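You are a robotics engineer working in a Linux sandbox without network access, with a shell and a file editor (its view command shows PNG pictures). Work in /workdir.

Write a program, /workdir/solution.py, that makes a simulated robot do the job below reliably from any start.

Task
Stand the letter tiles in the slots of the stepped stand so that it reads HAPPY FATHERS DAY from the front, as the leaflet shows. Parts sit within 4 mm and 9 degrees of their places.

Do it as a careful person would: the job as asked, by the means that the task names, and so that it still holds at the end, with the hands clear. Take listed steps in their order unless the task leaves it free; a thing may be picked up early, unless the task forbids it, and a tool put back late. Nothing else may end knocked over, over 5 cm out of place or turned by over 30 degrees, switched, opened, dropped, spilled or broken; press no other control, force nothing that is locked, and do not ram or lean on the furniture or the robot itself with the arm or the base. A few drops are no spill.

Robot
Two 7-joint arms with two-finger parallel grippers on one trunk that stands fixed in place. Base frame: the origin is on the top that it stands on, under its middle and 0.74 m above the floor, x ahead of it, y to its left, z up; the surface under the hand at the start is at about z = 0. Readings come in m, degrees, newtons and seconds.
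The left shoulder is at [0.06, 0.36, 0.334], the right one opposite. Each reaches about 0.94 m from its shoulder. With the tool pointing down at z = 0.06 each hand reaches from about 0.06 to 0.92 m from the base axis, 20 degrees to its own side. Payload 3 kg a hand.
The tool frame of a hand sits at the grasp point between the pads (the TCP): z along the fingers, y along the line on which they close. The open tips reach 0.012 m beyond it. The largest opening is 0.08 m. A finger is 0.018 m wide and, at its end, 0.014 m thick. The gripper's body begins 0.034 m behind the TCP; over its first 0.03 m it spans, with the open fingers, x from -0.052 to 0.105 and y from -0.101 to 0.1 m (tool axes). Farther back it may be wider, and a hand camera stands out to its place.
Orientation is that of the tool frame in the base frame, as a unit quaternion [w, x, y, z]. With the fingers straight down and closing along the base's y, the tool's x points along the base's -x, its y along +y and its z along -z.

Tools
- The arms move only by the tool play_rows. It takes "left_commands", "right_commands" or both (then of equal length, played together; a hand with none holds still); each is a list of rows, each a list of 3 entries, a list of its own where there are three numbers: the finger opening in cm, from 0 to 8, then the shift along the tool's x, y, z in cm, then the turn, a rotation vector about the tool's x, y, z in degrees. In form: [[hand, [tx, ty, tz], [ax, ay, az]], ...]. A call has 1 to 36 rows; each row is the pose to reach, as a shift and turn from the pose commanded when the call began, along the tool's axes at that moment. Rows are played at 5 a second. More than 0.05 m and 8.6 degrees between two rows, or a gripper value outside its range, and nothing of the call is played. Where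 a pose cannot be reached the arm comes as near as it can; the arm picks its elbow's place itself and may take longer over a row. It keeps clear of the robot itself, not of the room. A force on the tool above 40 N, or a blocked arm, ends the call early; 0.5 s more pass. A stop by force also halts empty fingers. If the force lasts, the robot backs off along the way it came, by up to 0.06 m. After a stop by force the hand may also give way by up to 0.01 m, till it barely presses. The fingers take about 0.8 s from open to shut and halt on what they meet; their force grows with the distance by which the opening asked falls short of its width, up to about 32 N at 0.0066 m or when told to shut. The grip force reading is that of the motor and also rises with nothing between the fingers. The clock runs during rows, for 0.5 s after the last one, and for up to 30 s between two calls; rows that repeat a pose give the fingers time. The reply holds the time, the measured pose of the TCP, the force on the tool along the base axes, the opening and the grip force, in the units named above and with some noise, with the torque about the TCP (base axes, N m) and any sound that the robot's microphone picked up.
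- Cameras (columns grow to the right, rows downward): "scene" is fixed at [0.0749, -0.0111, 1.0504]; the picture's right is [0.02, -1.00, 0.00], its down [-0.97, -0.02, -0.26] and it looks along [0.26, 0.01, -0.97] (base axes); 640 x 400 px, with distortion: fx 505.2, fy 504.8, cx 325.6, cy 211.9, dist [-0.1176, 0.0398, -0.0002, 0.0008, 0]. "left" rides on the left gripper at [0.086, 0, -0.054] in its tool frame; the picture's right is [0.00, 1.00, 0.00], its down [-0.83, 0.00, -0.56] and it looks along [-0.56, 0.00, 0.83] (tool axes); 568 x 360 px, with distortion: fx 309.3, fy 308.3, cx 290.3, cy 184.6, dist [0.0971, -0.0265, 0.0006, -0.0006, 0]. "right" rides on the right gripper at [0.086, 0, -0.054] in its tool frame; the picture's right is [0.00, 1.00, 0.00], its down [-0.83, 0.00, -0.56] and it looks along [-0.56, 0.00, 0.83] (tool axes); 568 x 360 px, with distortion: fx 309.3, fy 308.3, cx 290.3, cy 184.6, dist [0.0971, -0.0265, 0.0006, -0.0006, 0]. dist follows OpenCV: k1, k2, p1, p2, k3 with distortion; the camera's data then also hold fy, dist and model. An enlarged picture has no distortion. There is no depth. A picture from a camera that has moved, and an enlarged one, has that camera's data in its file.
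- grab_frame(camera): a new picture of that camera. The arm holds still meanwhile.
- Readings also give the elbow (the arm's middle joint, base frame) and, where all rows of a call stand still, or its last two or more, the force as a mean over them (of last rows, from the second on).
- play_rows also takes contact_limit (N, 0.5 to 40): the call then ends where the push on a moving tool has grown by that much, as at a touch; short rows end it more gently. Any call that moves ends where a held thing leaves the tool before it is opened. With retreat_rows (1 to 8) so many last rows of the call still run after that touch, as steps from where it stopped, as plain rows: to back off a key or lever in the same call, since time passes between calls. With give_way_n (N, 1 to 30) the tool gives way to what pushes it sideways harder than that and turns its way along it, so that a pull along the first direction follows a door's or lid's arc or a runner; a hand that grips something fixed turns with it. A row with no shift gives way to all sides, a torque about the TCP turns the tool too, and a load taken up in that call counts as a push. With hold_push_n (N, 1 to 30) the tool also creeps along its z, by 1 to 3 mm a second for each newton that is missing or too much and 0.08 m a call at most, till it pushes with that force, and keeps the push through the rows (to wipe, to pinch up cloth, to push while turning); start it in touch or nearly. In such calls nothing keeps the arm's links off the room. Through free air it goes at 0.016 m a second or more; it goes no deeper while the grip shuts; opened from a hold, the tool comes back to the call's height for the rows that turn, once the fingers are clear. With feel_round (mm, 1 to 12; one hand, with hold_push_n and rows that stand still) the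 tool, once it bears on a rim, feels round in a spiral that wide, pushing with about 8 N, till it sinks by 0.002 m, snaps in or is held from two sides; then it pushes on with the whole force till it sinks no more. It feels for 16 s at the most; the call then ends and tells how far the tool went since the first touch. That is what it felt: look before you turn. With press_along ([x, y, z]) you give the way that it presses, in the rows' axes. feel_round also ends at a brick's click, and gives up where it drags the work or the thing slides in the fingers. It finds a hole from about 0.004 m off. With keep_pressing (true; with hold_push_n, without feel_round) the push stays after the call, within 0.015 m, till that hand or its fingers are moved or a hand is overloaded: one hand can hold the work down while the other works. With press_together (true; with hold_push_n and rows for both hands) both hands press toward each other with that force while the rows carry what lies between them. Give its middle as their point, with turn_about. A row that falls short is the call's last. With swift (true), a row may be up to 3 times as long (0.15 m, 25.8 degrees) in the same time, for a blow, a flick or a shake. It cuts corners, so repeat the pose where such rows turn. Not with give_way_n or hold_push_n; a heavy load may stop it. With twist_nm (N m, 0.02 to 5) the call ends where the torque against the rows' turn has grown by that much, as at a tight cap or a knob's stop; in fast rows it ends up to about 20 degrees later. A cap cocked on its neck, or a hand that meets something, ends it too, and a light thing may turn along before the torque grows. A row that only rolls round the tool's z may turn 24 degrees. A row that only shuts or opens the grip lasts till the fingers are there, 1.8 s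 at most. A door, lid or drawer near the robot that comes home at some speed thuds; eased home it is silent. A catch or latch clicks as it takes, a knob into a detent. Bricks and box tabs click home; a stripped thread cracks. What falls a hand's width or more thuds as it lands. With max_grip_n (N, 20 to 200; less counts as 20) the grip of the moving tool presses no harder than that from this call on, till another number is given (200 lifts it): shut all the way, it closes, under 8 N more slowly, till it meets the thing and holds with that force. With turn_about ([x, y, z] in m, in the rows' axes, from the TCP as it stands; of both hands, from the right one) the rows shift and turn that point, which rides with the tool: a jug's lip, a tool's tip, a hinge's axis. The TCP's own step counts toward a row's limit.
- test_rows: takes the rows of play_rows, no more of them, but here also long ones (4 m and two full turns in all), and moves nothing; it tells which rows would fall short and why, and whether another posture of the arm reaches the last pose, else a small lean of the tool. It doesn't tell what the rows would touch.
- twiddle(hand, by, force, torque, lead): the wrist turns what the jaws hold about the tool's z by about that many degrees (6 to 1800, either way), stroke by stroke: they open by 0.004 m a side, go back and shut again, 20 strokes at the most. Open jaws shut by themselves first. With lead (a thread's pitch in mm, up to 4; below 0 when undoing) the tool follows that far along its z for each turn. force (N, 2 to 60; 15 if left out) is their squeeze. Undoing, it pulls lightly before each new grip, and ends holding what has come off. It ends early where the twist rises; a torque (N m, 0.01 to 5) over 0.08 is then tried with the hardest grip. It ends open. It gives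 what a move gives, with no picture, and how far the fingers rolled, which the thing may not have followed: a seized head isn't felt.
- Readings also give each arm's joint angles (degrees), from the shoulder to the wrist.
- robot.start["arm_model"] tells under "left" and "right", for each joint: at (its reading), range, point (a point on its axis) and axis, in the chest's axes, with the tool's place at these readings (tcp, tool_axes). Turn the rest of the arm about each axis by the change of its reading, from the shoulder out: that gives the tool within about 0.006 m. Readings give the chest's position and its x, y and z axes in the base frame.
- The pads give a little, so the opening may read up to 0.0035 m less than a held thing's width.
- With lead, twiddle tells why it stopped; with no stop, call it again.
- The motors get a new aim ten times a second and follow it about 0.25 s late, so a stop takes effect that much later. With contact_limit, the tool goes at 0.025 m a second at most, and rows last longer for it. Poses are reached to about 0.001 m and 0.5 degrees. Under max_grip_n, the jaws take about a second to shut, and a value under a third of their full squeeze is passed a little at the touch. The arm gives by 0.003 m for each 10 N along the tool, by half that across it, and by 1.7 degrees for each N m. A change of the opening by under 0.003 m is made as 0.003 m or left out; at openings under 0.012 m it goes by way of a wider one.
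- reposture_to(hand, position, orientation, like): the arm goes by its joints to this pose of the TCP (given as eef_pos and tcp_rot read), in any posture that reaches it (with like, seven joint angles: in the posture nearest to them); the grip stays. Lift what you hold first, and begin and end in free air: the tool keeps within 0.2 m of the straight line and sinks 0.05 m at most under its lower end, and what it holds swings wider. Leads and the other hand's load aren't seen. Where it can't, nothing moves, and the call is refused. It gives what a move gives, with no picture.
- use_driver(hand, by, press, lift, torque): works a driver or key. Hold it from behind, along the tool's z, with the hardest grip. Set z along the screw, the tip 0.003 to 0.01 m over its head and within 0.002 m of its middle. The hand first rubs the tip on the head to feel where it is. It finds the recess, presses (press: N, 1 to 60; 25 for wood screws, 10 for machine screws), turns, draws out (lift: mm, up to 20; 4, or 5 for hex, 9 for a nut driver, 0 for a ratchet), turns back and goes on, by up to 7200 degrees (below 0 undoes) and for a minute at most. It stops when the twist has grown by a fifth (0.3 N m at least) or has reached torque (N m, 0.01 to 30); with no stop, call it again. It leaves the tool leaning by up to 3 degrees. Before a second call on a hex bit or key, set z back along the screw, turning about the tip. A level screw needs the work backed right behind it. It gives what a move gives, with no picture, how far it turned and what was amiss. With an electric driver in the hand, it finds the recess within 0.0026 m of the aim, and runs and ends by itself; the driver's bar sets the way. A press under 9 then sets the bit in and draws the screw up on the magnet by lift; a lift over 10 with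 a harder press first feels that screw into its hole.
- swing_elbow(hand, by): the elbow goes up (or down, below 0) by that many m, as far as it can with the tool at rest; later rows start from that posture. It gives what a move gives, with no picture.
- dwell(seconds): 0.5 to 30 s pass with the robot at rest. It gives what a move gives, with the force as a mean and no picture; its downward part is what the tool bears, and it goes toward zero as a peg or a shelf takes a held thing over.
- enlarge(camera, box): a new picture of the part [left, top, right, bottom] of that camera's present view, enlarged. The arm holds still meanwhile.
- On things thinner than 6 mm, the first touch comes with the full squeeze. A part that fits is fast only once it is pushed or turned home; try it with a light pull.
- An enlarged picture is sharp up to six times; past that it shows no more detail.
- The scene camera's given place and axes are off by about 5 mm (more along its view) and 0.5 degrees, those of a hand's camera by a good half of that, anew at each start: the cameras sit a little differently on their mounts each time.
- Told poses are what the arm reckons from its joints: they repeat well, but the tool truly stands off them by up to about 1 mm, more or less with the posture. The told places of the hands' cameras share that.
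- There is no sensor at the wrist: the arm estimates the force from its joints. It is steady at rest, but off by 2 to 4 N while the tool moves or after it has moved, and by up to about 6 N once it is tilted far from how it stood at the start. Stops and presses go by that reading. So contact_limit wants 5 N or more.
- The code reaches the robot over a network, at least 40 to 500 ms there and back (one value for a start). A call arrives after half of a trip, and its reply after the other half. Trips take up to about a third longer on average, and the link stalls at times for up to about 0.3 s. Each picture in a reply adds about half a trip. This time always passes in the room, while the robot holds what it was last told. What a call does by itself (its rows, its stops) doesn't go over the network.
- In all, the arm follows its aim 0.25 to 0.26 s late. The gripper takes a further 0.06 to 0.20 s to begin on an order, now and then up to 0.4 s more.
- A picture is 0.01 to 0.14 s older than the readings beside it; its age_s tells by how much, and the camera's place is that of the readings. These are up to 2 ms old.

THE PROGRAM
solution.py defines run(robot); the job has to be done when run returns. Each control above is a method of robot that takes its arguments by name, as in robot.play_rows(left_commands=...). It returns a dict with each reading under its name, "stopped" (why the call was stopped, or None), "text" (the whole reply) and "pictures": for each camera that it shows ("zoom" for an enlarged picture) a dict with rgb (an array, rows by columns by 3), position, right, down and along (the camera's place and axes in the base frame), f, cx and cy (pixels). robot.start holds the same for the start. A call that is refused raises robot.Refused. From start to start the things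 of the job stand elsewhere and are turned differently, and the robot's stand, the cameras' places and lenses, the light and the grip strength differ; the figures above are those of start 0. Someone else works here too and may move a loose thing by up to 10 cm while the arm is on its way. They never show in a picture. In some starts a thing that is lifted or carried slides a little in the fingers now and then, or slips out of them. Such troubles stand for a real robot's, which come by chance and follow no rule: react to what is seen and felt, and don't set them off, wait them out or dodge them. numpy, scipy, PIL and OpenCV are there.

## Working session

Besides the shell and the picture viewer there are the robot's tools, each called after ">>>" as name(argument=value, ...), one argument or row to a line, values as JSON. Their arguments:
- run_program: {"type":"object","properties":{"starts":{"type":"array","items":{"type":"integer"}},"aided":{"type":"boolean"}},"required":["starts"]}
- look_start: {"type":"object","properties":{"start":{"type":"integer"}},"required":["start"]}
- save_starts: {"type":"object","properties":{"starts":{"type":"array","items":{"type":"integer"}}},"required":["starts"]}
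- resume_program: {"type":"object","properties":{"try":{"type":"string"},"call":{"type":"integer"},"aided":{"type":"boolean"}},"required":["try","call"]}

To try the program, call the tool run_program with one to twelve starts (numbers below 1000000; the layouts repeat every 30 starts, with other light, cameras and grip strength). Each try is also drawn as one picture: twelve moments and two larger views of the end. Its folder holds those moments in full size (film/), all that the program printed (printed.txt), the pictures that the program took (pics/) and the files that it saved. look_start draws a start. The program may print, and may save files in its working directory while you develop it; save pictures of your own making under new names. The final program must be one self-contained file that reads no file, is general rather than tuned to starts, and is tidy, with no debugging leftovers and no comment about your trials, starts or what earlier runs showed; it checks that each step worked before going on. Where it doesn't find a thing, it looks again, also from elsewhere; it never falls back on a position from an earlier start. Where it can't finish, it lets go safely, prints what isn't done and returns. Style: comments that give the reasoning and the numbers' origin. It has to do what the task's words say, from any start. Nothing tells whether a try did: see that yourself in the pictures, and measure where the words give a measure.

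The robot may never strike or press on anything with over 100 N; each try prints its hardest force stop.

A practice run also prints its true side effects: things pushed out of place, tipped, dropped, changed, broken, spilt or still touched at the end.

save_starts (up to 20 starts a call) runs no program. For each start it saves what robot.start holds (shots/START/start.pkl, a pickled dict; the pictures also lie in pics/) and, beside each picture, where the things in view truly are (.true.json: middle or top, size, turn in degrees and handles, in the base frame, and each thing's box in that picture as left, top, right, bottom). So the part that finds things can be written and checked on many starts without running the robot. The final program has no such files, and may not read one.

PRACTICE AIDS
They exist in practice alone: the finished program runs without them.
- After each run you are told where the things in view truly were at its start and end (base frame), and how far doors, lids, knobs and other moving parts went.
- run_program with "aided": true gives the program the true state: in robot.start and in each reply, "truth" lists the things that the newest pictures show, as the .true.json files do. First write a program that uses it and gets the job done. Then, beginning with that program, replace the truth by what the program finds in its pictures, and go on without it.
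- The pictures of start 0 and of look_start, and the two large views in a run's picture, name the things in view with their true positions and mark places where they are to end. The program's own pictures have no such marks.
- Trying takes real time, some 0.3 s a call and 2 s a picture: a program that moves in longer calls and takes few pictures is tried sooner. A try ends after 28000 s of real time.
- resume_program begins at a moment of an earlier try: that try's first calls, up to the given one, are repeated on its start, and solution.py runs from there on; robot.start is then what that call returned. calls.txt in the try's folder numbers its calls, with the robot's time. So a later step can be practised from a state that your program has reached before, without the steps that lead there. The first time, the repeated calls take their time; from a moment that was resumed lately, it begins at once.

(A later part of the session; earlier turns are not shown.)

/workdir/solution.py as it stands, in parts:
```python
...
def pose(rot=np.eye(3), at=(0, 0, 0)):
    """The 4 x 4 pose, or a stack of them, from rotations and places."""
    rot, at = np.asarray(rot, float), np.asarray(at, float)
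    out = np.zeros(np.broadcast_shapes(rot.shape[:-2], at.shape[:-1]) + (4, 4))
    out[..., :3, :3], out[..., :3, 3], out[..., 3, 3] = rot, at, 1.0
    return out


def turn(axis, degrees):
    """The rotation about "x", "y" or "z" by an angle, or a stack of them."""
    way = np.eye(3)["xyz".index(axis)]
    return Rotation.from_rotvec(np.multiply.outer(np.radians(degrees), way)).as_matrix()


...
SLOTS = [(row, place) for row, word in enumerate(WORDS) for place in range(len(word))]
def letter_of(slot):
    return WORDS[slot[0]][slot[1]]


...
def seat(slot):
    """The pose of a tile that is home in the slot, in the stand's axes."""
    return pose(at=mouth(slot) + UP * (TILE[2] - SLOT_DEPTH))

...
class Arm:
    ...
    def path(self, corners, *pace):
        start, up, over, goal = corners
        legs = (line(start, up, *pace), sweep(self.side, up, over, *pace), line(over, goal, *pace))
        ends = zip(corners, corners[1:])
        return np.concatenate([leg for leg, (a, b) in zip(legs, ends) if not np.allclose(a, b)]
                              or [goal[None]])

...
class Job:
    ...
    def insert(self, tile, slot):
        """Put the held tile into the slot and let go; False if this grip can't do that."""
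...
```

```bash
cd /workdir && cat dev/measure.py; cat dev/ends.py; ls runs/042_start309 runs/042_start309/film | head -40
```

```text
import numpy as np,sys
sys.path.insert(0,'/workdir')
from solution import *
def check(name,txt):
    v=np.array(txt.replace(';',' ').split(),float).reshape(-1,4)
    st=pose(turn('z',v[0,3]),(v[0,0],v[0,1],0)); worst=[0,0]; used=set()
    for L,t in zip("HAPPYFATHERSDAY",v[1:]):
        d={s:np.linalg.norm((st@seat(s))[:3,3]-t[:3]) for s in SLOTS if letter_of(s)==L}
        s=min(d,key=d.get); used.add(s)
        worst=np.maximum(worst,[d[s]*1000,abs((t[3]-v[0,3]+180)%360-180)])
    print(name,len(used),'slots, worst %.1f mm %.0f deg'%tuple(worst))
if __name__=='__main__':
    for l in sys.stdin:
        if l.strip(): check(*l.split(':'))
# ends.py RUN : sheet of the last two hand pictures (final inspection) of each try
import sys,glob,re,cv2,numpy as np
rows=[]
for d in sorted(glob.glob(f'runs/{sys.argv[1]}_start*')):
    f=sorted(glob.glob(d+'/pics/*.png'),key=lambda p:int(re.findall(r'(\d+)_',p.split('/')[-1])[0]))
    ims=[cv2.imread(p) for p in f[-2:]]
    ims=[cv2.rotate(i,cv2.ROTATE_180) if False else i for i in ims]
    ims=[cv2.resize(i[40:320,60:510],None,fx=0.85,fy=0.85,interpolation=cv2.INTER_AREA) for i in ims]
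    r=np.hstack(ims); cv2.putText(r,d.split('start')[1],(5,20),0,0.7,(0,0,255),2); rows.append(r)
if len(rows)%2: rows.append(rows[0]*0)
cv2.imwrite('/tmp/ends.png',np.vstack([np.hstack(rows[i:i+2]) for i in range(0,len(rows),2)]))
runs/042_start309:
calls.txt
film
film.png
pics
printed.txt
solution.py

runs/042_start309/film:
00_0s.png
01_24s.png
02_67s.png
03_109s.png
04_146s.png
05_209s.png
06_261s.png
07_370s.png
08_457s.png
09_571s.png
10_793s.png
11_855s.png
```

View /workdir/runs/042_start309/film.png

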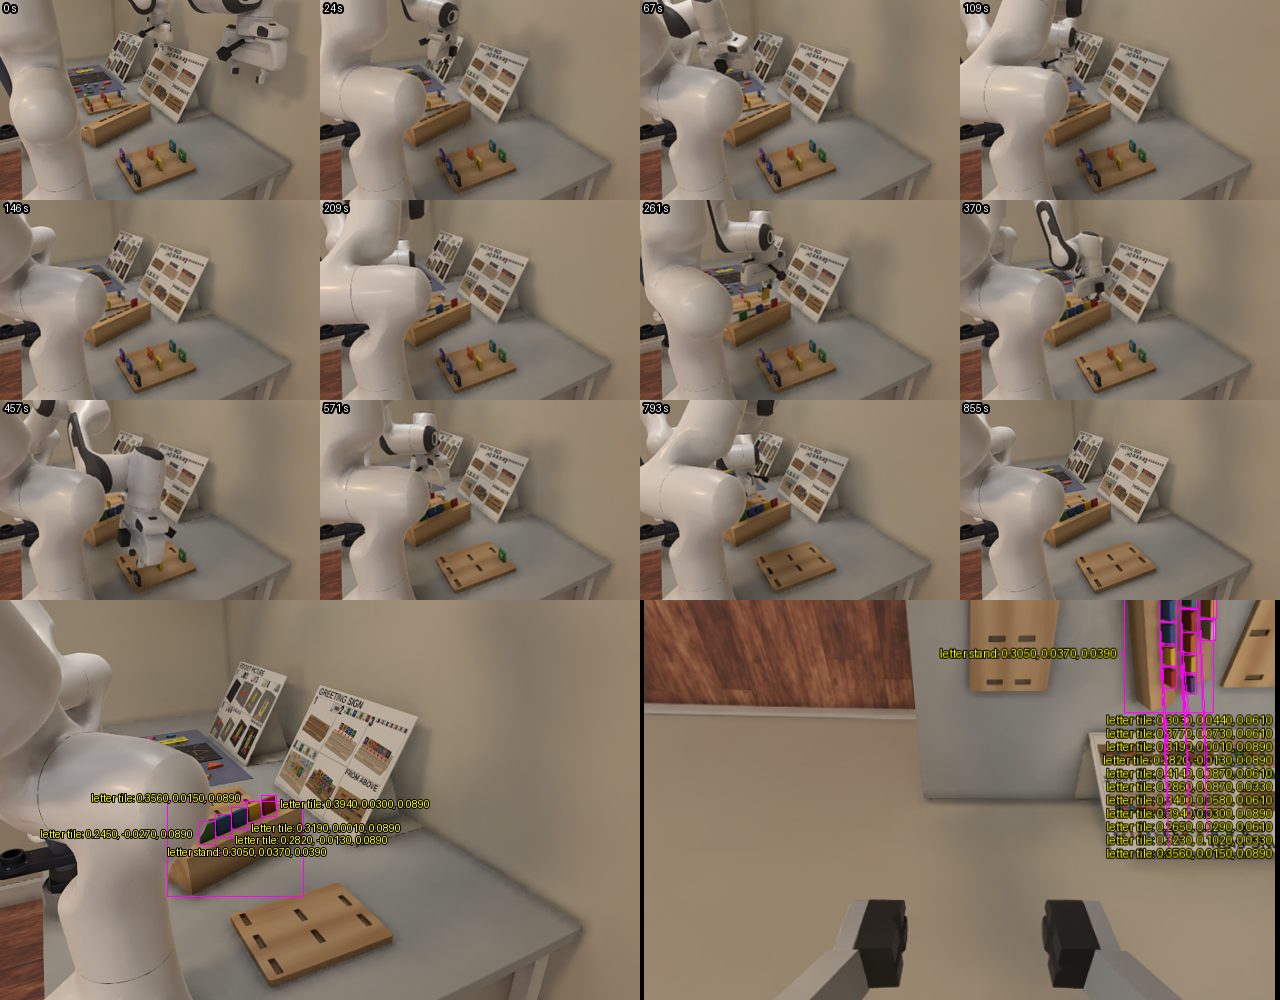

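```bash
cd /workdir && python dev/ends.py 042 && python dev/measure.py <<'EOF'
300: 0.363 -0.005 0.039 83; 0.315 -0.08 0.089 83; 0.36 -0.085 0.061 83; 0.33 0.04 0.089 83; 0.325 0.001 0.089 83; 0.422 0.027 0.033 82; 0.355 -0.125 0.061 83; 0.416 -0.012 0.033 83; 0.366 -0.045 0.061 83; 0.37 -0.005 0.061 82; 0.376 0.033 0.061 83; 0.381 0.073 0.061 82; 0.386 0.113 0.061 83; 0.411 -0.051 0.033 83; 0.32 -0.039 0.089 83; 0.336 0.079 0.089 83
301: 0.28 -0.012 0.039 -8; 0.206 0.037 0.089 -8; 0.272 -0.066 0.033 -8; 0.324 0.02 0.089 -8; 0.285 0.025 0.089 -9; 0.312 -0.072 0.033 -8; 0.16 -0.003 0.061 -8; 0.199 -0.008 0.061 -8; 0.239 -0.015 0.061 -8; 0.278 -0.02 0.061 -8; 0.318 -0.026 0.061 -9; 0.357 -0.032 0.061 -8; 0.397 -0.038 0.061 -8; 0.232 -0.06 0.033 -8; 0.246 0.032 0.089 -8; 0.364 0.014 0.089 -9
302: 0.339 0.02 0.039 70; 0.346 0.017 0.061 70; 0.389 0.002 0.033 70; 0.317 0.07 0.089 70; 0.303 0.033 0.089 70; 0.403 0.04 0.033 70; 0.305 -0.095 0.061 70; 0.318 -0.058 0.061 70; 0.332 -0.02 0.061 70; 0.275 -0.041 0.089 70; 0.36 0.056 0.061 70; 0.374 0.093 0.061 69; 0.387 0.13 0.061 69; 0.376 -0.035 0.033 70; 0.289 -0.004 0.089 70; 0.33 0.109 0.089 70
303: 0.332 -0.095 0.039 120; 0.34 -0.183 0.089 120; 0.379 -0.068 0.033 120; 0.279 -0.079 0.089 121; 0.299 -0.114 0.089 120; 0.359 -0.033 0.033 120; 0.399 -0.194 0.061 120; 0.379 -0.16 0.061 120; 0.359 -0.125 0.061 120; 0.339 -0.09 0.061 120; 0.319 -0.057 0.061 121; 0.298 -0.021 0.061 120; 0.279 0.012 0.061 120; 0.399 -0.102 0.033 120; 0.319 -0.148 0.089 120; 0.259 -0.045 0.089 121
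304: 0.311 0.06 0.039 -103; 0.366 0.129 0.089 -103; 0.321 0.139 0.061 -103; 0.347 0.051 0.089 -103; 0.339 0.012 0.089 -103; 0.329 -0.026 0.089 -103; 0.33 0.178 0.061 -103; 0.258 0.072 0.033 -103; 0.312 0.1 0.061 -103; 0.303 0.062 0.061 -103; 0.294 0.023 0.061 -103; 0.285 -0.017 0.061 -103; 0.276 -0.055 0.061 -103; 0.267 0.11 0.033 -103; 0.357 0.091 0.089 -103; 0.249 0.032 0.033 -103
305: 0.302 -0.059 0.039 -17; 0.299 -0.067 0.061 -17; 0.285 -0.111 0.033 -17; 0.351 -0.035 0.089 -17; 0.313 -0.023 0.089 -18; 0.324 -0.123 0.033 -17; 0.185 -0.031 0.061 -17; 0.222 -0.043 0.061 -17; 0.261 -0.055 0.061 -18; 0.237 0.001 0.089 -17; 0.337 -0.079 0.061 -17; 0.375 -0.091 0.061 -18; 0.414 -0.103 0.061 -18; 0.247 -0.099 0.033 -17; 0.275 -0.011 0.089 -17; 0.39 -0.047 0.089 -17
306: 0.305 -0.089 0.039 -77; 0.323 -0.002 0.089 -77; 0.332 -0.041 0.089 -77; 0.351 -0.119 0.089 -77; 0.342 -0.081 0.089 -77; 0.262 -0.14 0.033 -77; 0.27 0.026 0.061 -77; 0.252 -0.101 0.033 -77; 0.288 -0.052 0.061 -77; 0.297 -0.091 0.061 -77; 0.306 -0.13 0.061 -77; 0.315 -0.168 0.061 -77; 0.324 -0.208 0.061 -77; 0.243 -0.062 0.033 -77; 0.279 -0.013 0.061 -77; 0.36 -0.158 0.089 -77
307: 0.274 -0.029 0.039 -161; 0.271 -0.021 0.061 -161; 0.346 0.005 0.061 -161; 0.286 -0.065 0.089 -161; 0.248 -0.078 0.089 -161; 0.211 -0.091 0.089 -161; 0.384 0.017 0.061 -161; 0.256 0.022 0.033 -161; 0.309 -0.009 0.061 -161; 0.362 -0.039 0.089 -161; 0.234 -0.034 0.061 -161; 0.195 -0.048 0.061 -161; 0.158 -0.06 0.061 -161; 0.294 0.035 0.033 -161; 0.324 -0.052 0.089 -161; 0.218 0.009 0.033 -161
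308: 0.341 0.032 0.039 -54; 0.325 0.119 0.089 -54; 0.288 0.093 0.061 -54; 0.372 0.054 0.089 -54; 0.395 0.022 0.089 -54; 0.418 -0.011 0.089 -54; 0.265 0.125 0.061 -54; 0.297 0.0 0.033 -54; 0.311 0.059 0.061 -55; 0.334 0.027 0.061 -54; 0.358 -0.005 0.061 -54; 0.381 -0.038 0.061 -54; 0.405 -0.07 0.061 -54; 0.274 0.033 0.033 -54; 0.349 0.087 0.089 -55; 0.321 -0.032 0.033 -54
310: 0.344 0.009 0.039 -81; 0.336 0.008 0.061 -81; 0.323 0.086 0.061 -81; 0.388 -0.025 0.089 -81; 0.382 0.016 0.089 -81; 0.394 -0.063 0.089 -81; 0.317 0.126 0.061 -81; 0.291 0.0 0.033 -81; 0.33 0.048 0.061 -81; 0.369 0.094 0.089 -81; 0.342 -0.032 0.061 -80; 0.349 -0.071 0.061 -81; 0.355 -0.11 0.061 -81; 0.284 0.039 0.033 -81; 0.376 0.055 0.089 -81; 0.297 -0.039 0.033 -80
311: 0.27 0.034 0.039 18; 0.183 0.045 0.089 17; 0.197 0.002 0.061 18; 0.296 0.082 0.089 18; 0.259 0.07 0.089 19; 0.334 0.095 0.089 18; 0.159 -0.011 0.061 19; 0.287 -0.017 0.033 18; 0.235 0.014 0.061 18; 0.273 0.026 0.061 18; 0.311 0.039 0.061 18; 0.348 0.051 0.061 18; 0.387 0.064 0.061 19; 0.25 -0.03 0.033 18; 0.221 0.057 0.089 18; 0.326 -0.004 0.033 18
EOF
python - <<'EOF'
import sys; sys.path.insert(0,'/workdir')
from solution import *
v=np.array("0.303 0.044 0.061 0.377 0.073 0.061 0.319 0.001 0.089 0.282 -0.013 0.089 0.245 -0.027 0.089 0.414 0.087 0.061 0.286 0.087 0.033 0.34 0.058 0.061 0.394 0.03 0.089 0.265 0.029 0.061 0.191 0.0 0.061 0.323 0.102 0.033 0.356 0.015 0.089".split(),float).reshape(-1,3)
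st=pose(turn('z',-159),(0.305,0.037,0)); used=[]
for L,t in zip("HAPPYFATHESDA",v):
    d={s:np.linalg.norm((st@seat(s))[:3,3]-t) for s in SLOTS if letter_of(s)==L}; s=min(d,key=d.get); used.append(s); print(L,s,round(d[s]*1000,1),end='; ')
print('\n309 unlisted:',[(s,letter_of(s)) for s in SLOTS if s not in used])
EOF
```

```text
300 15 slots, worst 1.4 mm 1 deg
301 15 slots, worst 1.6 mm 1 deg
302 15 slots, worst 1.5 mm 1 deg
303 15 slots, worst 1.2 mm 1 deg
304 15 slots, worst 1.2 mm 0 deg
305 15 slots, worst 1.5 mm 1 deg
306 15 slots, worst 1.1 mm 0 deg
307 15 slots, worst 1.1 mm 0 deg
308 15 slots, worst 1.2 mm 1 deg
310 15 slots, worst 1.2 mm 1 deg
311 15 slots, worst 1.6 mm 1 deg
H (1, 3) 1.0; A (1, 1) 0.2; P (0, 2) 0.6; P (0, 3) 0.7; Y (0, 4) 1.1; F (1, 0) 0.5; A (2, 1) 0.5; T (1, 2) 1.0; H (0, 0) 0.7; E (1, 4) 1.2; S (1, 6) 1.7; D (2, 0) 0.3; A (0, 1) 0.9; 
309 unlisted: [((1, 5), 'R'), ((2, 2), 'Y')]
```

View /tmp/ends.png

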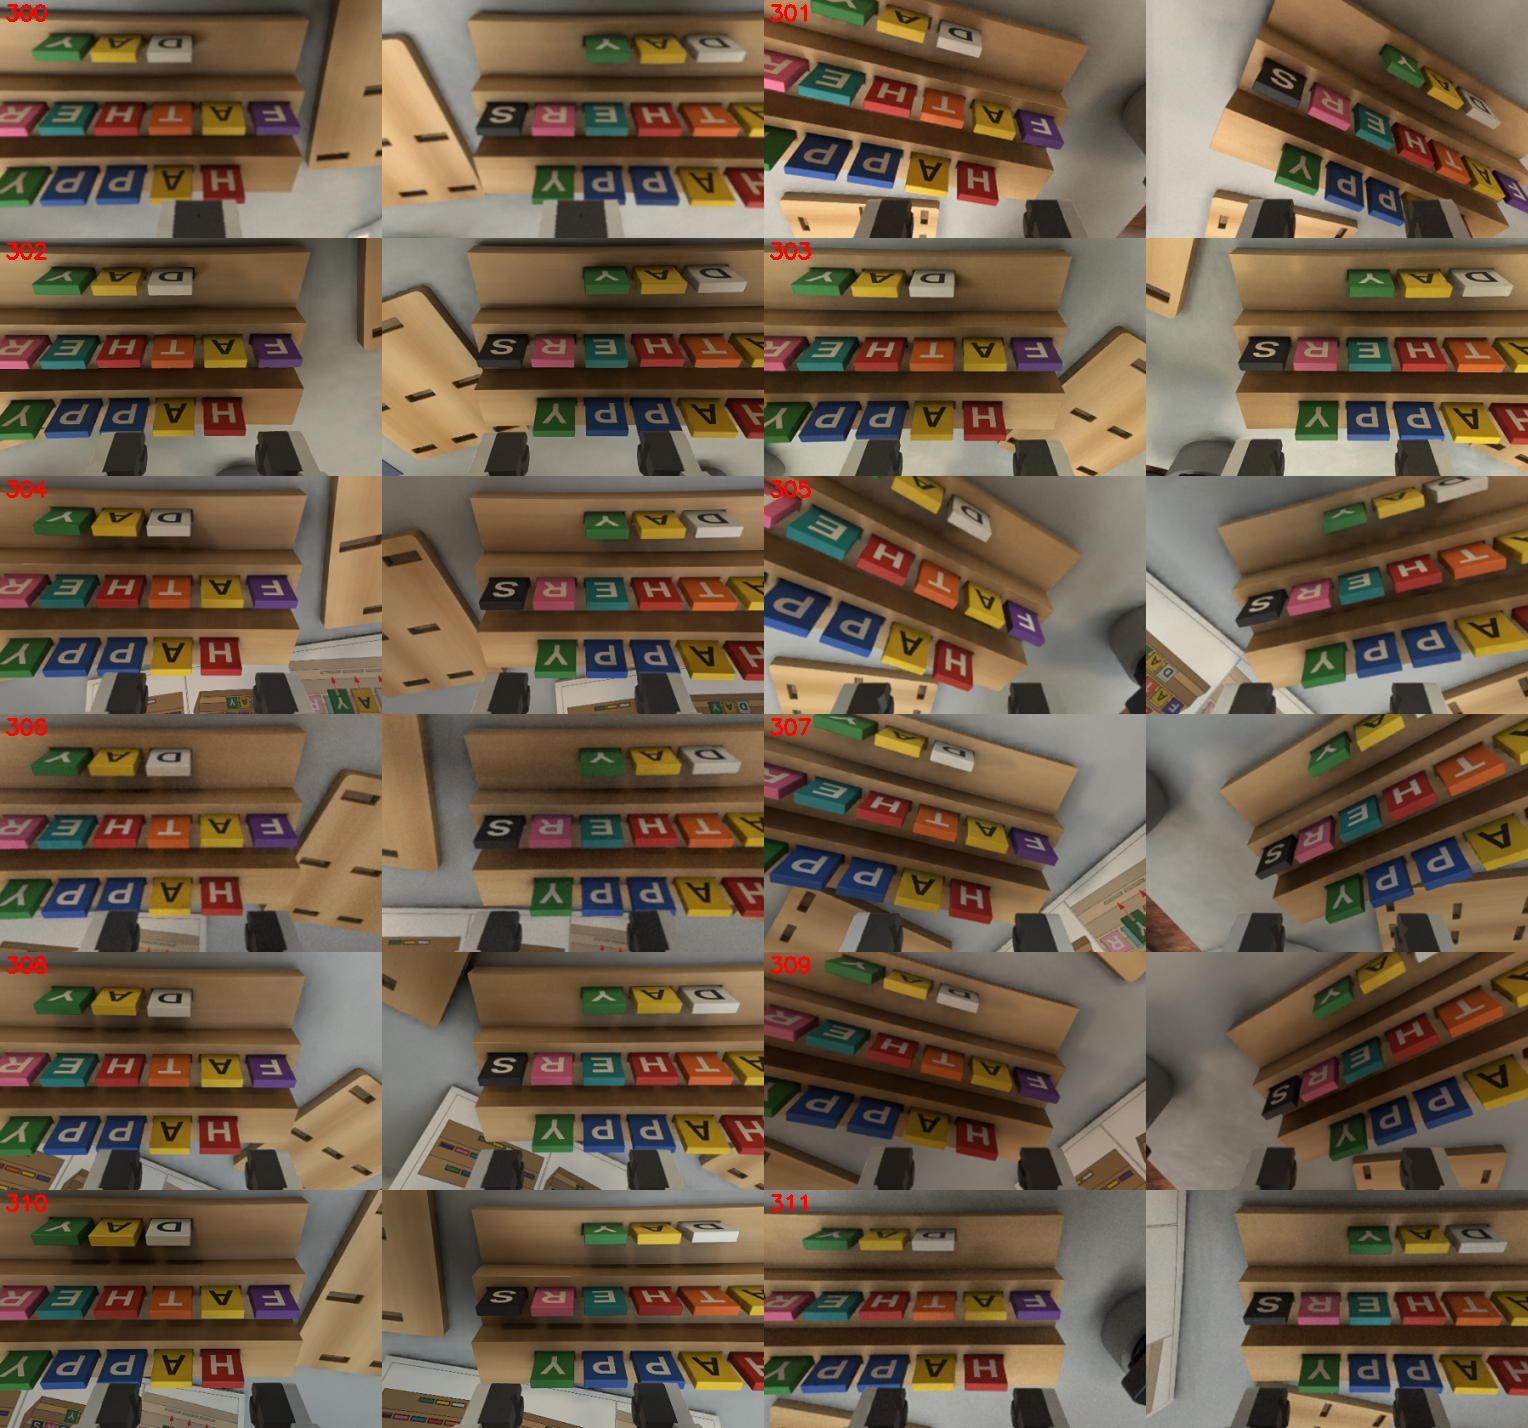

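```bash
cd /workdir; head -c 1500 runs/042_start300/calls.txt; echo; echo ....; for s in 300 302 303 306 308; do echo == $s; cat runs/042_start$s/printed.txt; grep -n -i "stop\|left\b.*tool\|blocked\|refus\|thud" runs/042_start$s/calls.txt | cut -c1-260 | head -20; done
```

```text
1 0.2 s test_rows
2 2.3 s play_rows
3 3.7 s reposture_to
4 4.0 s test_rows
5 6.9 s play_rows
6 7.2 s test_rows
7 9.9 s play_rows
8 10.2 s grab_frame
9 12.7 s test_rows
10 14.1 s play_rows
11 15.8 s reposture_to
12 16.2 s test_rows
13 17.6 s play_rows
14 17.9 s grab_frame
15 19.5 s test_rows
16 21.9 s play_rows
17 22.2 s grab_frame
18 22.8 s test_rows
19 24.7 s play_rows
20 25.0 s grab_frame
21 25.5 s test_rows
22 29.4 s play_rows
23 29.7 s grab_frame
24 30.2 s test_rows
25 34.2 s play_rows
26 34.6 s grab_frame
27 35.5 s test_rows
28 39.3 s play_rows
29 39.6 s grab_frame
30 40.2 s test_rows
31 43.2 s play_rows
32 43.5 s grab_frame
33 44.1 s test_rows
34 48.3 s play_rows
35 48.6 s test_rows
36 51.6 s play_rows
37 52.0 s test_rows
38 54.8 s play_rows
39 55.2 s test_rows
40 56.6 s play_rows
41 56.9 s grab_frame
42 59.1 s test_rows
43 61.5 s play_rows
44 61.9 s grab_frame
45 62.4 s test_rows
46 64.4 s play_rows
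47 64.7 s grab_frame
48 65.3 s test_rows
49 68.9 s play_rows
50 69.3 s grab_frame
51 69.9 s test_rows
52 73.8 s play_rows
53 74.2 s grab_frame
54 75.0 s test_rows
55 78.9 s play_rows
56 79.2 s grab_frame
57 79.8 s test_rows
58 82.8 s play_rows
59 83.1 s grab_frame
60 104.2 s test_rows
61 108.4 s play_rows
62 108.7 s test_rows
63 111.7 s play_rows
64 112.0 s test_rows
65 114.9 s play_rows
66 115.2 s test_rows
67 115.6 s test_rows
68 115.9 s test_rows
69 118.7 s play_rows
70 122.3 s play_rows
71 122.7 s grab_frame
72 128.0 s play_rows
73 130.4 s play_rows
74 131.8 s play_rows
....
== 300
HAPPY, letter 3: the arm stopped on its way
The stand reads HAPPY FATHERS DAY
== 302
FATHERS, letter 1: the tile left the fingers
FATHERS, letter 1: the fingers closed to 0 mm on the F
FATHERS, letter 6: the tile left the fingers
The stand reads HAPPY FATHERS DAY
== 303
FATHERS, letter 7: the tile left the fingers
The stand reads HAPPY FATHERS DAY
== 306
FATHERS, letter 7: the S didn't stay where it was put
The stand reads HAPPY FATHERS DAY
== 308
HAPPY, letter 4: the tile left the fingers
FATHERS, letter 2: the hand met something on its way to the A
FATHERS, letter 6: the tile left the fingers
The stand reads HAPPY FATHERS DAY
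```

```bash
cd /workdir && cat src/60_arm.py
```

```text
# ------------------------------------------------------------------------------------- the arms

SIDES = ("left", "right")
UPPER_ARM, FOREARM = 0.3266, 0.3928             # these four lengths follow from the arm model
WRIST_OFFSET, WRIST_BEHIND = 0.088, 0.207
FOREARM_RADIUS = 0.125                          # with the bow on its side, which may point any way
CAMERA_AT, CAMERA_SLANT = np.array([0.086, 0.0, -0.054]), 34.0
CAMERA_AXIS = turn("y", -CAMERA_SLANT)[:, 2]
MIDDLE = np.array([0.38, 0.0, 0.0])             # of the part of the table that both arms reach
TRAVEL = 0.125                                  # 14 mm over the tiles of the top step
HIGH = 0.40                                     # clear over the leaflets
READY = np.array([0.33, 0.08, HIGH])            # where the left hand starts its moves
# Its place out of the other's way. Pointing ahead, the shoulder turns its slim side to the rack.
PARK = np.array([0.30, 0.36, 0.75])
PALM = Boxes.spanning(
    (-0.025, 0.025, -0.101, 0.101, -0.055, -0.033), (-0.032, 0.032, -0.103, 0.103, -0.105, -0.055),
    (-0.052, -0.028, -0.018, 0.018, -0.081, -0.044), (0.025, 0.085, -0.015, 0.015, -0.092, -0.062),
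    (-0.05, 0.05, -0.05, 0.05, -0.16, -0.1), (-0.065, 0.065, -0.065, 0.065, -0.27, -0.16),
) + Boxes(pose(turn("y", -CAMERA_SLANT), (0.093, 0, -0.065)), (0.013, 0.014, 0.013))


class Mishap(Exception):
    """A step didn't work. The message tells what was seen or felt."""


def fingers(narrow, wide):
    """The space that the fingers take while they move between two openings."""
    parts = ((0.009, 0.014, -0.006, 0.012), (0.0095, 0.02, -0.015, -0.006),
             (0.011, 0.027, -0.034, -0.015))        # half width, thickness, from z, to z
    return Boxes.spanning(*[(-x, x, side * narrow / 2, side * (wide / 2 + thick), z0, z1)
                            for x, thick, z0, z1 in parts for side in (-1, 1)])


def shoulder(side):
    return SHOULDER * [1, 1 if side == "left" else -1, 1]


def posture(side, tools):
    """Joints 4 to 7 (degrees) for tool poses, and points along the forearm, with the elbow up as
    the arm likes to hold it. Each angle of joint 7 gives the wrist a place and so the forearm a
    direction; the right one is that at which the forearm is square to the axis of joint 6."""
    angles = np.arange(-225, 135, 4.0)
    x, y, z, at = np.moveaxis(tools[:, None, :3].astype(np.float32), 3, 0)
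    cos, sin = (f(np.radians(angles))[:, None].astype(np.float32) for f in (np.cos, np.sin))
    offset = -cos * x - np.sign(shoulder(side)[1]) * sin * y
    wrist = at - WRIST_BEHIND * z - WRIST_OFFSET * offset - shoulder(side)
    far, flat = np.linalg.norm(wrist, axis=2), np.linalg.norm(wrist[..., :2], axis=2)
    out = wrist * [1, 1, 0] / flat[..., None]

    def corner(a, b, opposite):
        return np.arccos(np.clip((a * a + b * b - opposite * opposite) / (2 * a * b), -1, 1))

    # The elbow's crank sets the forearm's axis 12.1 degrees off the line from elbow to wrist,
    # and makes joint 4 read 26.7 degrees when the arm is stretched.
    slope = np.arctan2(wrist[..., 2], flat) - corner(FOREARM, far, UPPER_ARM) - np.radians(12.1)
    forearm = out * np.cos(slope)[..., None] + UP * np.sin(slope)[..., None]
    axis = np.cross(offset, z)
    skew = (forearm * axis).sum(2)
    joints = np.degrees([np.radians(206.7) - corner(UPPER_ARM, FOREARM, far),
                         np.arccos(np.clip((axis * np.cross(UP, out)).sum(2), -1, 1)),
                         np.arctan2((forearm * offset).sum(2), (forearm * z).sum(2)),
                         np.radians(angles) + 0 * far])
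    best = (np.arange(len(tools)),
            np.where(skew * np.roll(skew, -1, 1) <= 0, joints[1], np.inf).argmin(1))
    points = shoulder(side) + wrist[best] - np.multiply.outer((0, 0.1, 0.2), forearm[best])
    return joints[:, best[0], best[1]], points


def strain(side, tools, obstacles):
    """0 for poses that the arm reaches with ease, more near its limits, inf beyond them. Past
    about 160 degrees at joint 4 the arm comes close to itself and swings its elbow aside."""
    if len(tools) > 2000:
        return np.concatenate([strain(side, half, obstacles) for half in np.array_split(tools, 2)])
    (q4, q5, q6, q7), forearm = posture(side, tools)
    room = obstacles.distance(forearm).min(0) - FOREARM_RADIUS
    within = ((45 < q4) & (q4 < 166) & (q5 < 100) & (-22 < q6) & (q6 < 165)
              & (-198 < q7) & (q7 < 108) & (room > 0))
    return np.where(within, ramp(q4, 152, 166) + 0.3 * ramp(q4, 70, 45) + 0.5 * ramp(q5, 50, 100)
                    + 0.3 * ramp(q6, 5, -22) + 0.3 * ramp(abs(q7 + 45), 135, 153)
                    + 0.5 * ramp(room, 0.03, 0), np.inf)


def line(start, goal, step=0.045, degrees=7.5):
    """Poses along the straight way, the start left out."""
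    far, angle = difference(start, goal)
    count = int(max(far / step, angle / degrees)) + 1
    share = np.arange(1, count + 1)[:, None] / count
    return start @ nudge(share * step_of(inverse(start) @ goal))


def sweep(side, start, goal, step=0.045, degrees=7.5):
    """Like line, but the hand spins the way round that keeps joint 7 within its range. The
    orientation is split into a yaw and a lean, and each goes evenly from end to end."""
    ends = []
    for tool, q7 in zip((start, goal), posture(side, np.array([start, goal]))[0][3]):
        axis = np.cross(-UP, tool[:3, 2])
        lean = axis / np.sinc(np.arccos(np.clip(-tool[2, 2], -1, 1)) / np.pi)
        ahead = -Rotation.from_rotvec(-lean).apply(tool[:3, 0])
        out = tool[:3, 3] - shoulder(side)
        near = np.arctan2(out[1], out[0]) + np.sign(shoulder(side)[1]) * np.radians(q7)
        yaw = near + (np.arctan2(ahead[1], ahead[0]) - near + np.pi) % (2 * np.pi) - np.pi
        ends.append(np.r_[tool[:3, 3], lean, yaw])
    change = ends[1] - ends[0]
    count = int(max(np.linalg.norm(change[:3]) / step,
                    np.degrees(np.linalg.norm(change[3:6]) + abs(change[6])) / degrees)) + 1
    way = ends[0] + np.arange(1, count + 1)[:, None] / count * change
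    return nudge(way[:, :6]) @ pose(pointing_down(np.degrees(way[:, 6])))


class Arm:
    def __init__(self, robot, side):
        self.robot, self.side, self.camera = robot, side, Camera()
        self.note(robot.start)
        self.aim, self.opening = self.tool, 0.08    # what was last commanded
        self.grip = None                            # the width of the tile that is held
        self.load = Boxes()                         # that tile, in the tool's axes
        self.parked = False

    def note(self, reply):
        w, x, y, z = reply[f"{self.side}_tcp_rot"]
        self.tool = pose(Rotation.from_quat([x, y, z, w]).as_matrix(),
                         reply[f"{self.side}_eef_pos"])
        self.width = reply[f"{self.side}_grip_width"]
        self.joints, self.stopped = reply[f"{self.side}_joint angles"], reply.get("stopped")

    def photo(self):
        picture = self.robot.grab_frame(camera=self.side)["pictures"][self.side]
        # A millimetre wider than they are, as the camera's place is only that well known.
        shape = fingers(self.width - 0.001, self.width + 0.002).moved(self.tool)
        return View(picture, self.camera, shape)

    def rows(self, path):
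        rows, turned = [], np.zeros(3)
        for step in (step_of(inverse(self.aim) @ tool) for tool in path):
            # Past half a turn, the rotation vector goes on growing instead of jumping round.
            longer = step[3:] * (1 - 2 * np.pi / max(np.linalg.norm(step[3:]), 1e-9))
            turned = min(step[3:], longer, key=lambda vector: np.linalg.norm(vector - turned))
            rows.append([100 * self.opening, (100 * step[:3]).tolist(),
                         np.degrees(turned).tolist()])
        return {f"{self.side}_commands": rows}

    def reaches(self, path):
        return "fall short" not in self.robot.test_rows(**self.rows(path[:36]))["text"]

    def holds(self):
        """The pads give by up to 3.5 mm."""
        return self.grip is not None and -0.0045 < self.width - self.grip < 0.0015

    @contextlib.contextmanager
    def holding_on(self):
        """Passes over a mishap that leaves the tile in the fingers, so another way can be tried."""
        try:
            yield
        except Mishap:
            if not self.grip:
                raise

    def arrive(self, reply, goal):
        """Take in the reply to a move; whether the hand got to its goal."""
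        self.note(reply)
        far, angle = difference(self.tool, goal)
        arrived = not self.stopped and far < 0.003 and angle < 2
        # Rows count from the commanded pose, which isn't told. Each arrival scatters by
        # 0.3 mm about it, so half of a miss is put down to a wrong idea of that pose.
        self.aim = goal @ nudge(step_of(inverse(goal) @ self.tool) / 2) if arrived else self.tool
        if self.grip and ("left the tool" in (self.stopped or "") or not self.holds()):
            self.grip = None
            raise Mishap("the tile left the fingers")
        return arrived

    def play(self, path, **options):
        """Follow the poses; False if that ended early. A call turns by 150 degrees at most."""
        parts = [path[first:first + 20] for first in range(0, len(path), 20)]
        return all(self.arrive(self.robot.play_rows(**self.rows(part), **options), part[-1])
                   for part in parts)

    def feel(self, *goals, limit=7):
        """Go straight to the poses, ready to stop at a touch. The force reading is off by up to
        4 N in motion, so the limit can't be much lower. At 11 mm a second even the bare palm
        meets wood softly."""
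        path = [line(a, b, 0.0022, 2) for a, b in zip((self.aim,) + goals, goals)]
        return self.play(np.concatenate(path), contact_limit=limit)

    def feel_round(self):
        """Let the held tile feel for its slot. The slot takes it from 0.6 mm off without that."""
        self.play(np.array([self.aim] * 2), hold_push_n=6, feel_round=3.5,
                  press_along=(-UP @ self.aim[:3, :3]).tolist())

    def set_fingers(self, opening):
        self.opening = opening
        self.play(np.array([self.aim] * 2))

    def shape(self):
        return PALM + fingers(self.width, max(self.width, self.opening)) + self.load

    def putting(self, frame, height=0.0):
        """The tool's pose that holds the tile that high over a pose."""
        return raised(frame, height) @ inverse(self.load.frames[0])

    def lifted(self, tool, shape, extra=0.0):
        """The pose straight above, at which the lowest point is at the height for travel."""
        return raised(tool, max(0, TRAVEL + extra - shape.moved(tool).corners()[:, 2].min()))

    def rise(self):
        self.play(line(self.aim, self.lifted(self.aim, self.shape()), 0.02))

    def way(self, start, goal, obstacles, shape):
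        """Ways up, across and down that keep clear of the obstacles, as their four corners.
        Nothing on the table overhangs, so the space above a clear pose is clear. Ways that fold
        the arm tightly as they pass the shoulder come last: there the elbow may swing down."""
        cramped = []
        for extra in (0, 0.03, 0.08, 0.16, HIGH - TRAVEL):
            up, over = (self.lifted(tool, shape, extra) for tool in (start, goal))
            across = sweep(self.side, up, over, 0.02)
            (q4, *_), forearm = posture(self.side, across)
            if (shape.gap(across, obstacles).min() > 0.008 and shape.gap(across, ROBOT).min() > 0
                    and obstacles.distance(forearm).min() > FOREARM_RADIUS):
                if q4.max() > max(q4[0], q4[-1], 162) + 2:
                    cramped.append((start, up, over, goal))
                else:
                    yield start, up, over, goal
        yield from cramped[::-1]

    def path(self, corners, *pace):
        start, up, over, goal = corners
        legs = (line(start, up, *pace), sweep(self.side, up, over, *pace), line(over, goal, *pace))
        ends = zip(corners, corners[1:])
        return np.concatenate([leg for leg, (a, b) in zip(legs, ends) if not np.allclose(a, b)]
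                              or [goal[None]])

    def route(self, start, goal, obstacles, shape, before=()):
        """The first way that the robot agrees to go (after the poses `before`), or None."""
        for corners in self.way(start, goal, obstacles, shape):
            if self.reaches(list(before) + list(self.path(corners, 0.15, 45))):
                return corners
        return None

    def go(self, goal, obstacles):
        """Travel to a pose in free air; False, with nothing moved, if there is no way. Things
        may have been moved, so the hand feels its way down from the height of travel."""
        corners = self.route(self.aim, goal, obstacles, self.shape())
        if corners is None:
            return False
        safe = self.lifted(goal, self.shape())
        self.play(self.path(corners[:3] + (safe,)))
        if self.got_near(safe) and not np.allclose(safe, goal):
            self.feel(goal)
        if not self.got_near(goal):
            raise Mishap("the arm stopped on its way")
        return True

    def got_near(self, goal):
        """Near the ends of its reach the arm may miss a pose by some millimetres."""
        far, angle = difference(self.tool, goal)
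        return not self.stopped and far < 0.008 and angle < 4

    def get_ready(self, obstacles):
        """Go to READY. Straight moves let the elbow drift, till the arm is caught between its
        joints' ends, so it is set upright there. Only there, high up and far from the wall, is it
        safe to go by the joints: the hand may swing 0.2 m off its line."""
        place = READY * np.sign(shoulder(self.side))
        ready, self.parked = pose(pointing_down(0), place), False
        for _ in range(12):
            way = place - self.aim[:3, 3]
            nearer = [pose(at=way * (share, share, 1)) @ self.aim for share in (1, 0.6, 0.3, 0)]
            if any(self.go(goal, obstacles) for goal in [ready] + nearer):
                break
            self.feel(pose(at=0.03 * way / max(np.linalg.norm(way), 0.03)) @ self.aim)
        if self.tool[2, 3] < HIGH - 0.1:
            raise Mishap(f"the {self.side} arm has no way out")
        q4, _, q6, q7 = posture(self.side, ready[None])[0][:, 0]
        upright = np.array([-yaw_of(READY - SHOULDER), -28, 0, q4, 0, q6, q7])
        if abs(upright - self.joints).max() > 15:
            x, y, z, w = Rotation.from_matrix(ready[:3, :3]).as_quat()
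            reply = self.robot.reposture_to(hand=self.side, position=place.tolist(),
                                            orientation=[w, x, y, z], like=upright.tolist())
            self.arrive(reply, ready)

    def park(self, obstacles):
        self.get_ready(obstacles)
        place = PARK * np.sign(shoulder(self.side))
        self.parked = self.go(pose(pointing_down(0), place), obstacles)
```

```bash
cd /workdir && cat dev/contact.py; ls runs/042_start300/ ; ls runs/042_start300/pics | grep png | tr '\n' ' ' | cut -c1-1200; echo; sed -n 60,175p runs/042_start300/calls.txt | tr '\n' ';' | sed 's/play_rows/P/g; s/test_rows/t/g; s/grab_frame/G/g; s/ s / /g'
```

```text
# contact.py DIR from to [cols]: contact sheet of a try's pictures
import sys,glob,re,cv2,numpy as np
f=sorted(glob.glob(f'runs/{sys.argv[1]}/pics/*.png'),key=lambda p:int(re.findall(r'(\d+)_',p.split('/')[-1])[0]))[int(sys.argv[2]):int(sys.argv[3])]
C=int(sys.argv[4]) if len(sys.argv)>4 else 4; W=1520//C
ims=[]
for p in f:
    i=cv2.resize(cv2.imread(p),(W,W*360//568),interpolation=cv2.INTER_AREA); cv2.putText(i,p.split('/')[-1][:5],(3,14),0,0.45,(0,0,255),1); ims.append(i)
while len(ims)%C: ims.append(ims[0]*0)
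cv2.imwrite('/tmp/c.png',np.vstack([np.hstack(ims[i:i+C]) for i in range(0,len(ims),C)]))
calls.txt
film
film.png
pics
printed.txt
solution.py
000_left.png 000_right.png 000_scene.png 009_right.png 016_right.png 020_right.png 024_right.png 027_right.png 031_right.png 035_right.png 039_right.png 050_left.png 054_left.png 057_left.png 061_left.png 064_left.png 068_left.png 072_left.png 087_right.png 097_right.png 101_right.png 105_right.png 130_left.png 140_left.png 143_left.png 148_left.png 156_left.png 164_left.png 173_left.png 176_left.png 181_left.png 196_right.png 205_right.png 209_right.png 213_right.png 217_right.png 231_left.png 240_left.png 244_left.png 251_left.png 257_left.png 266_left.png 269_left.png 274_left.png 284_left.png 293_left.png 296_left.png 301_left.png 311_left.png 320_left.png 323_left.png 329_left.png 340_left.png 349_left.png 352_left.png 356_left.png 361_left.png 367_left.png 375_left.png 379_left.png 383_left.png 396_right.png 405_right.png 408_right.png 412_right.png 419_right.png 427_right.png 430_right.png 435_right.png 446_right.png 454_right.png 459_right.png 463_right.png 473_right.png 481_right.png 486_right.png 490_right.png 500_right.png 509_right.png 513_right.png 518_right.png 526_right.png 545_left.png 548_left.png 551_left.png 

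60 104.2 t;61 108.4 P;62 108.7 t;63 111.7 P;64 112.0 t;65 114.9 P;66 115.2 t;67 115.6 t;68 115.9 t;69 118.7 P;70 122.3 P;71 122.7 G;72 128.0 P;73 130.4 P;74 131.8 P;75 133.8 P;76 134.2 t;77 139.0 P;78 141.6 P;79 141.9 G;80 147.2 P;81 148.3 P;82 148.6 G;83 151.4 P;84 152.9 P;85 154.5 P;86 154.8 G;87 156.1 t;88 160.9 P;89 162.7 P;90 164.8 reposture_to;91 165.2 t;92 168.0 P;93 168.3 t;94 171.1 P;95 171.5 t;96 171.8 t;97 172.2 t;98 175.0 P;99 178.4 P;100 179.6 P;101 180.5 t;102 180.8 t;103 181.1 t;104 186.0 P;105 188.0 P;106 191.6 P;107 192.0 G;108 197.2 P;109 199.8 P;110 201.3 P;111 203.3 P;112 203.7 t;113 208.5 P;114 210.7 P;115 211.1 G;116 216.4 P;117 217.4 P;118 217.7 G;119 220.6 P;120 222.1 P;121 223.7 P;122 224.1 G;123 224.9 t;124 226.9 P;125 228.5 reposture_to;126 228.8 t;127 233.6 P;128 235.6 P;129 236.0 G;130 237.3 t;131 237.7 t;132 238.0 t;133 243.0 P;134 245.1 P;135 248.7 P;136 249.0 G;137 254.3 P;138 256.9 P;139 258.5 P;140 260.5 P;141 260.9 t;142 265.7 P;143 268.7 P;144 269.1 G;145 274.4 P;146 275.4 P;147 275.7 G;148 278.6 P;149 280.2 P;150 281.6 P;151 282.0 G;152 283.5 t;153 288.3 P;154 290.6 P;155 290.9 t;156 293.7 P;157 294.1 t;158 296.9 P;159 297.2 t;160 297.5 t;161 297.9 t;162 302.7 P;163 304.7 P;164 307.8 P;165 308.1 G;166 313.3 P;167 315.7 P;168 317.1 P;169 319.2 P;170 319.5 t;171 324.3 P;172 327.0 P;173 327.3 G;174 332.6 P;175 333.6 P;
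```

View /workdir/runs/042_start300/film.png

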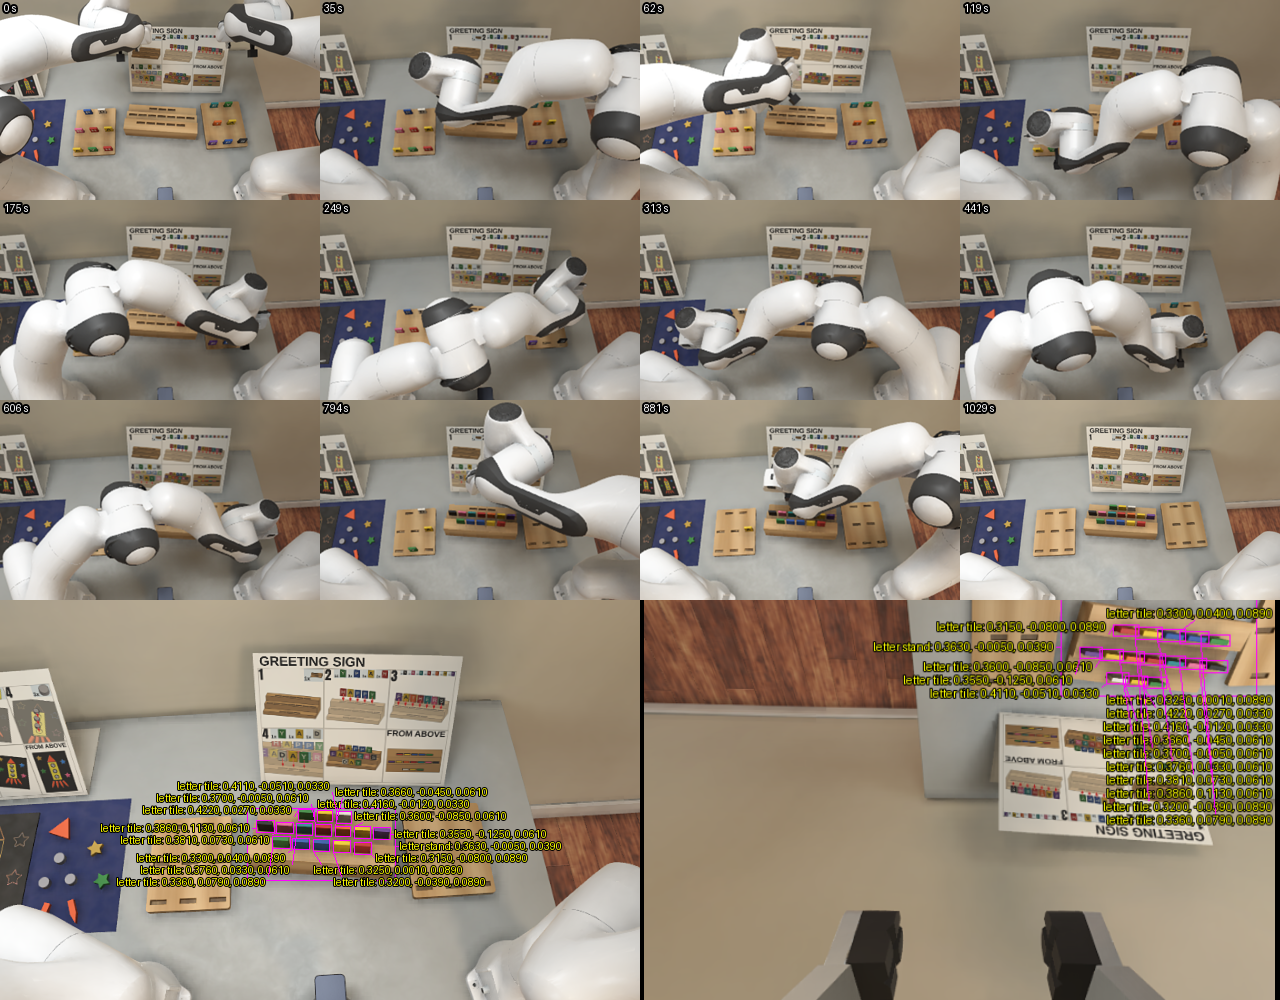

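```bash
cd /workdir && cmp solution.py dev/solution_final_e.py && md5sum solution.py && cat > solution.py <<'EOF'
def run(robot):
    for k, v in robot.start.items():
        if k not in ("pictures", "arm_model", "truth"):
            print(k, v)
EOF
for s in 302 306 308; do echo == $s; ls runs/042_start$s/pics | grep -c png; done
```

```text
193ea26e47d87750120313de0a8a5446  solution.py
== 302
119
== 306
105
== 308
109
```

>>> resume_program(
  try="042_start300",
  call=99,
)

```text
start 300: the program ran to its end; ended at 179 s after 0 calls; force stops 0; side effects: none; picture: runs/043_start300/film.png
truly, at the start (base frame, m): letter stand middle [0.363, -0.005, 0.039], turned 83.0 degrees; letter tile middle [0.25, 0.218, 0.027], turned -90.0 degrees; letter tile middle [0.335, -0.301, 0.027], turned -90.0 degrees; letter tile middle [0.42, 0.311, 0.027], turned -90.0 degrees; letter tile middle [0.25, -0.27, 0.027], turned -90.0 degrees; letter tile middle [0.25, 0.28, 0.027], turned -90.0 degrees; letter tile middle [0.25, -0.208, 0.027], turned -90.0 degrees; letter tile middle [0.335, 0.218, 0.027], turned -90.0 degrees; letter tile middle [0.335, -0.239, 0.027], turned -90.0 degrees; letter tile middle [0.335, 0.28, 0.027], turned -90.0 degrees; letter tile middle [0.42, -0.239, 0.027], turned -90.0 degrees; letter tile middle [0.335, 0.342, 0.027], turned -90.0 degrees; letter tile middle [0.25, -0.332, 0.027], turned -90.0 degrees; letter tile middle [0.42, 0.249, 0.027], turned -90.0 degrees; letter tile middle [0.25, 0.342, 0.027], turned -90.0 degrees; letter tile middle [0.42, -0.301, 0.027], turned -90.0 degrees
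truly, at the end (base frame, m): letter stand middle [0.363, -0.005, 0.039], turned 83.0 degrees; letter tile middle [0.315, -0.079, 0.089], turned 82.0 degrees; letter tile middle [0.335, -0.301, 0.027], turned -90.0 degrees; letter tile middle [0.42, 0.311, 0.027], turned -90.0 degrees; letter tile middle [0.25, -0.208, 0.027], turned -90.0 degrees; letter tile middle [0.335, 0.218, 0.027], turned -90.0 degrees; letter tile middle [0.335, 0.28, 0.027], turned -90.0 degrees; letter tile middle [0.42, -0.239, 0.027], turned -90.0 degrees; letter tile middle [0.42, 0.249, 0.027], turned -90.0 degrees; letter tile middle [0.25, 0.342, 0.027], turned -90.0 degrees; letter tile middle [0.42, -0.301, 0.027], turned -90.0 degrees; leaflet middle [0.604, -0.088, 0.133], turned -94.0 degrees
stopped stopped in row 13 (left hand): the force on the tool changed by as much as was asked; the commanded pose now lies on the row's line, as far along as the tool got
text clock: 178.4
left_eef_pos: [0.2521, -0.2699, 0.1137]
left_tcp_rot: [-0.085, 0.003, 0.996, 0.0]
left_contact_force: [-1.3, 0.6, 0.7]
left_torque: [0.07, -0.05, 0.04]
left_grip_width: 0.042
left_grip_force: 0.0
left_joint angles: [56.0, 37.8, 17.2, 99.1, -1.8, 47.8, 70.9]
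left_elbow: [0.1829, 0.1342, 0.5349]
right_eef_pos: [0.299, -0.3606, 0.7491]
right_tcp_rot: [0.0, -0.002, 1.0, -0.002]
right_contact_force: [-0.3, -1.4, -0.5]
right_torque: [0.17, -0.03, -0.04]
right_grip_width: 0.0425
right_grip_force: 0.0
right_joint angles: [38.5, -33.7, -15.3, 80.7, -11.5, 131.6, 17.9]
right_elbow: [-0.012, -0.4451, 0.6408]
left joints allow a turn about the tool's z of: [310.0, -60.0]
chest position: [-0.0001, 0.0001, 0.3339]
chest axes: [[1.0, 0.0, 0.0], [0.0, 1.0, 0.0], [0.0, 0.0, 1.0]]
stopped in row 13 (left hand): the force on the tool changed by as much as was asked; the commanded pose now lies on the row's line, as far along as the tool got
clock 178.4
left_eef_pos [0.2521, -0.2699, 0.1137]
left_tcp_rot [-0.085, 0.003, 0.996, 0.0]
left_contact_force [-1.3, 0.6, 0.7]
left_torque [0.07, -0.05, 0.04]
left_grip_width 0.042
left_grip_force 0.0
left_joint angles [56.0, 37.8, 17.2, 99.1, -1.8, 47.8, 70.9]
left_elbow [0.1829, 0.1342, 0.5349]
right_eef_pos [0.299, -0.3606, 0.7491]
right_tcp_rot [0.0, -0.002, 1.0, -0.002]
right_contact_force [-0.3, -1.4, -0.5]
right_torque [0.17, -0.03, -0.04]
right_grip_width 0.0425
right_grip_force 0.0
right_joint angles [38.5, -33.7, -15.3, 80.7, -11.5, 131.6, 17.9]
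right_elbow [-0.012, -0.4451, 0.6408]
left joints allow a turn about the tool's z of [310.0, -60.0]
chest position [-0.0001, 0.0001, 0.3339]
chest axes [[1.0, 0.0, 0.0], [0.0, 1.0, 0.0], [0.0, 0.0, 1.0]]
stopped in row 13 (left hand) the force on the tool changed by as much as was asked; the commanded pose now lies on the row's line, as far along as the tool got
```

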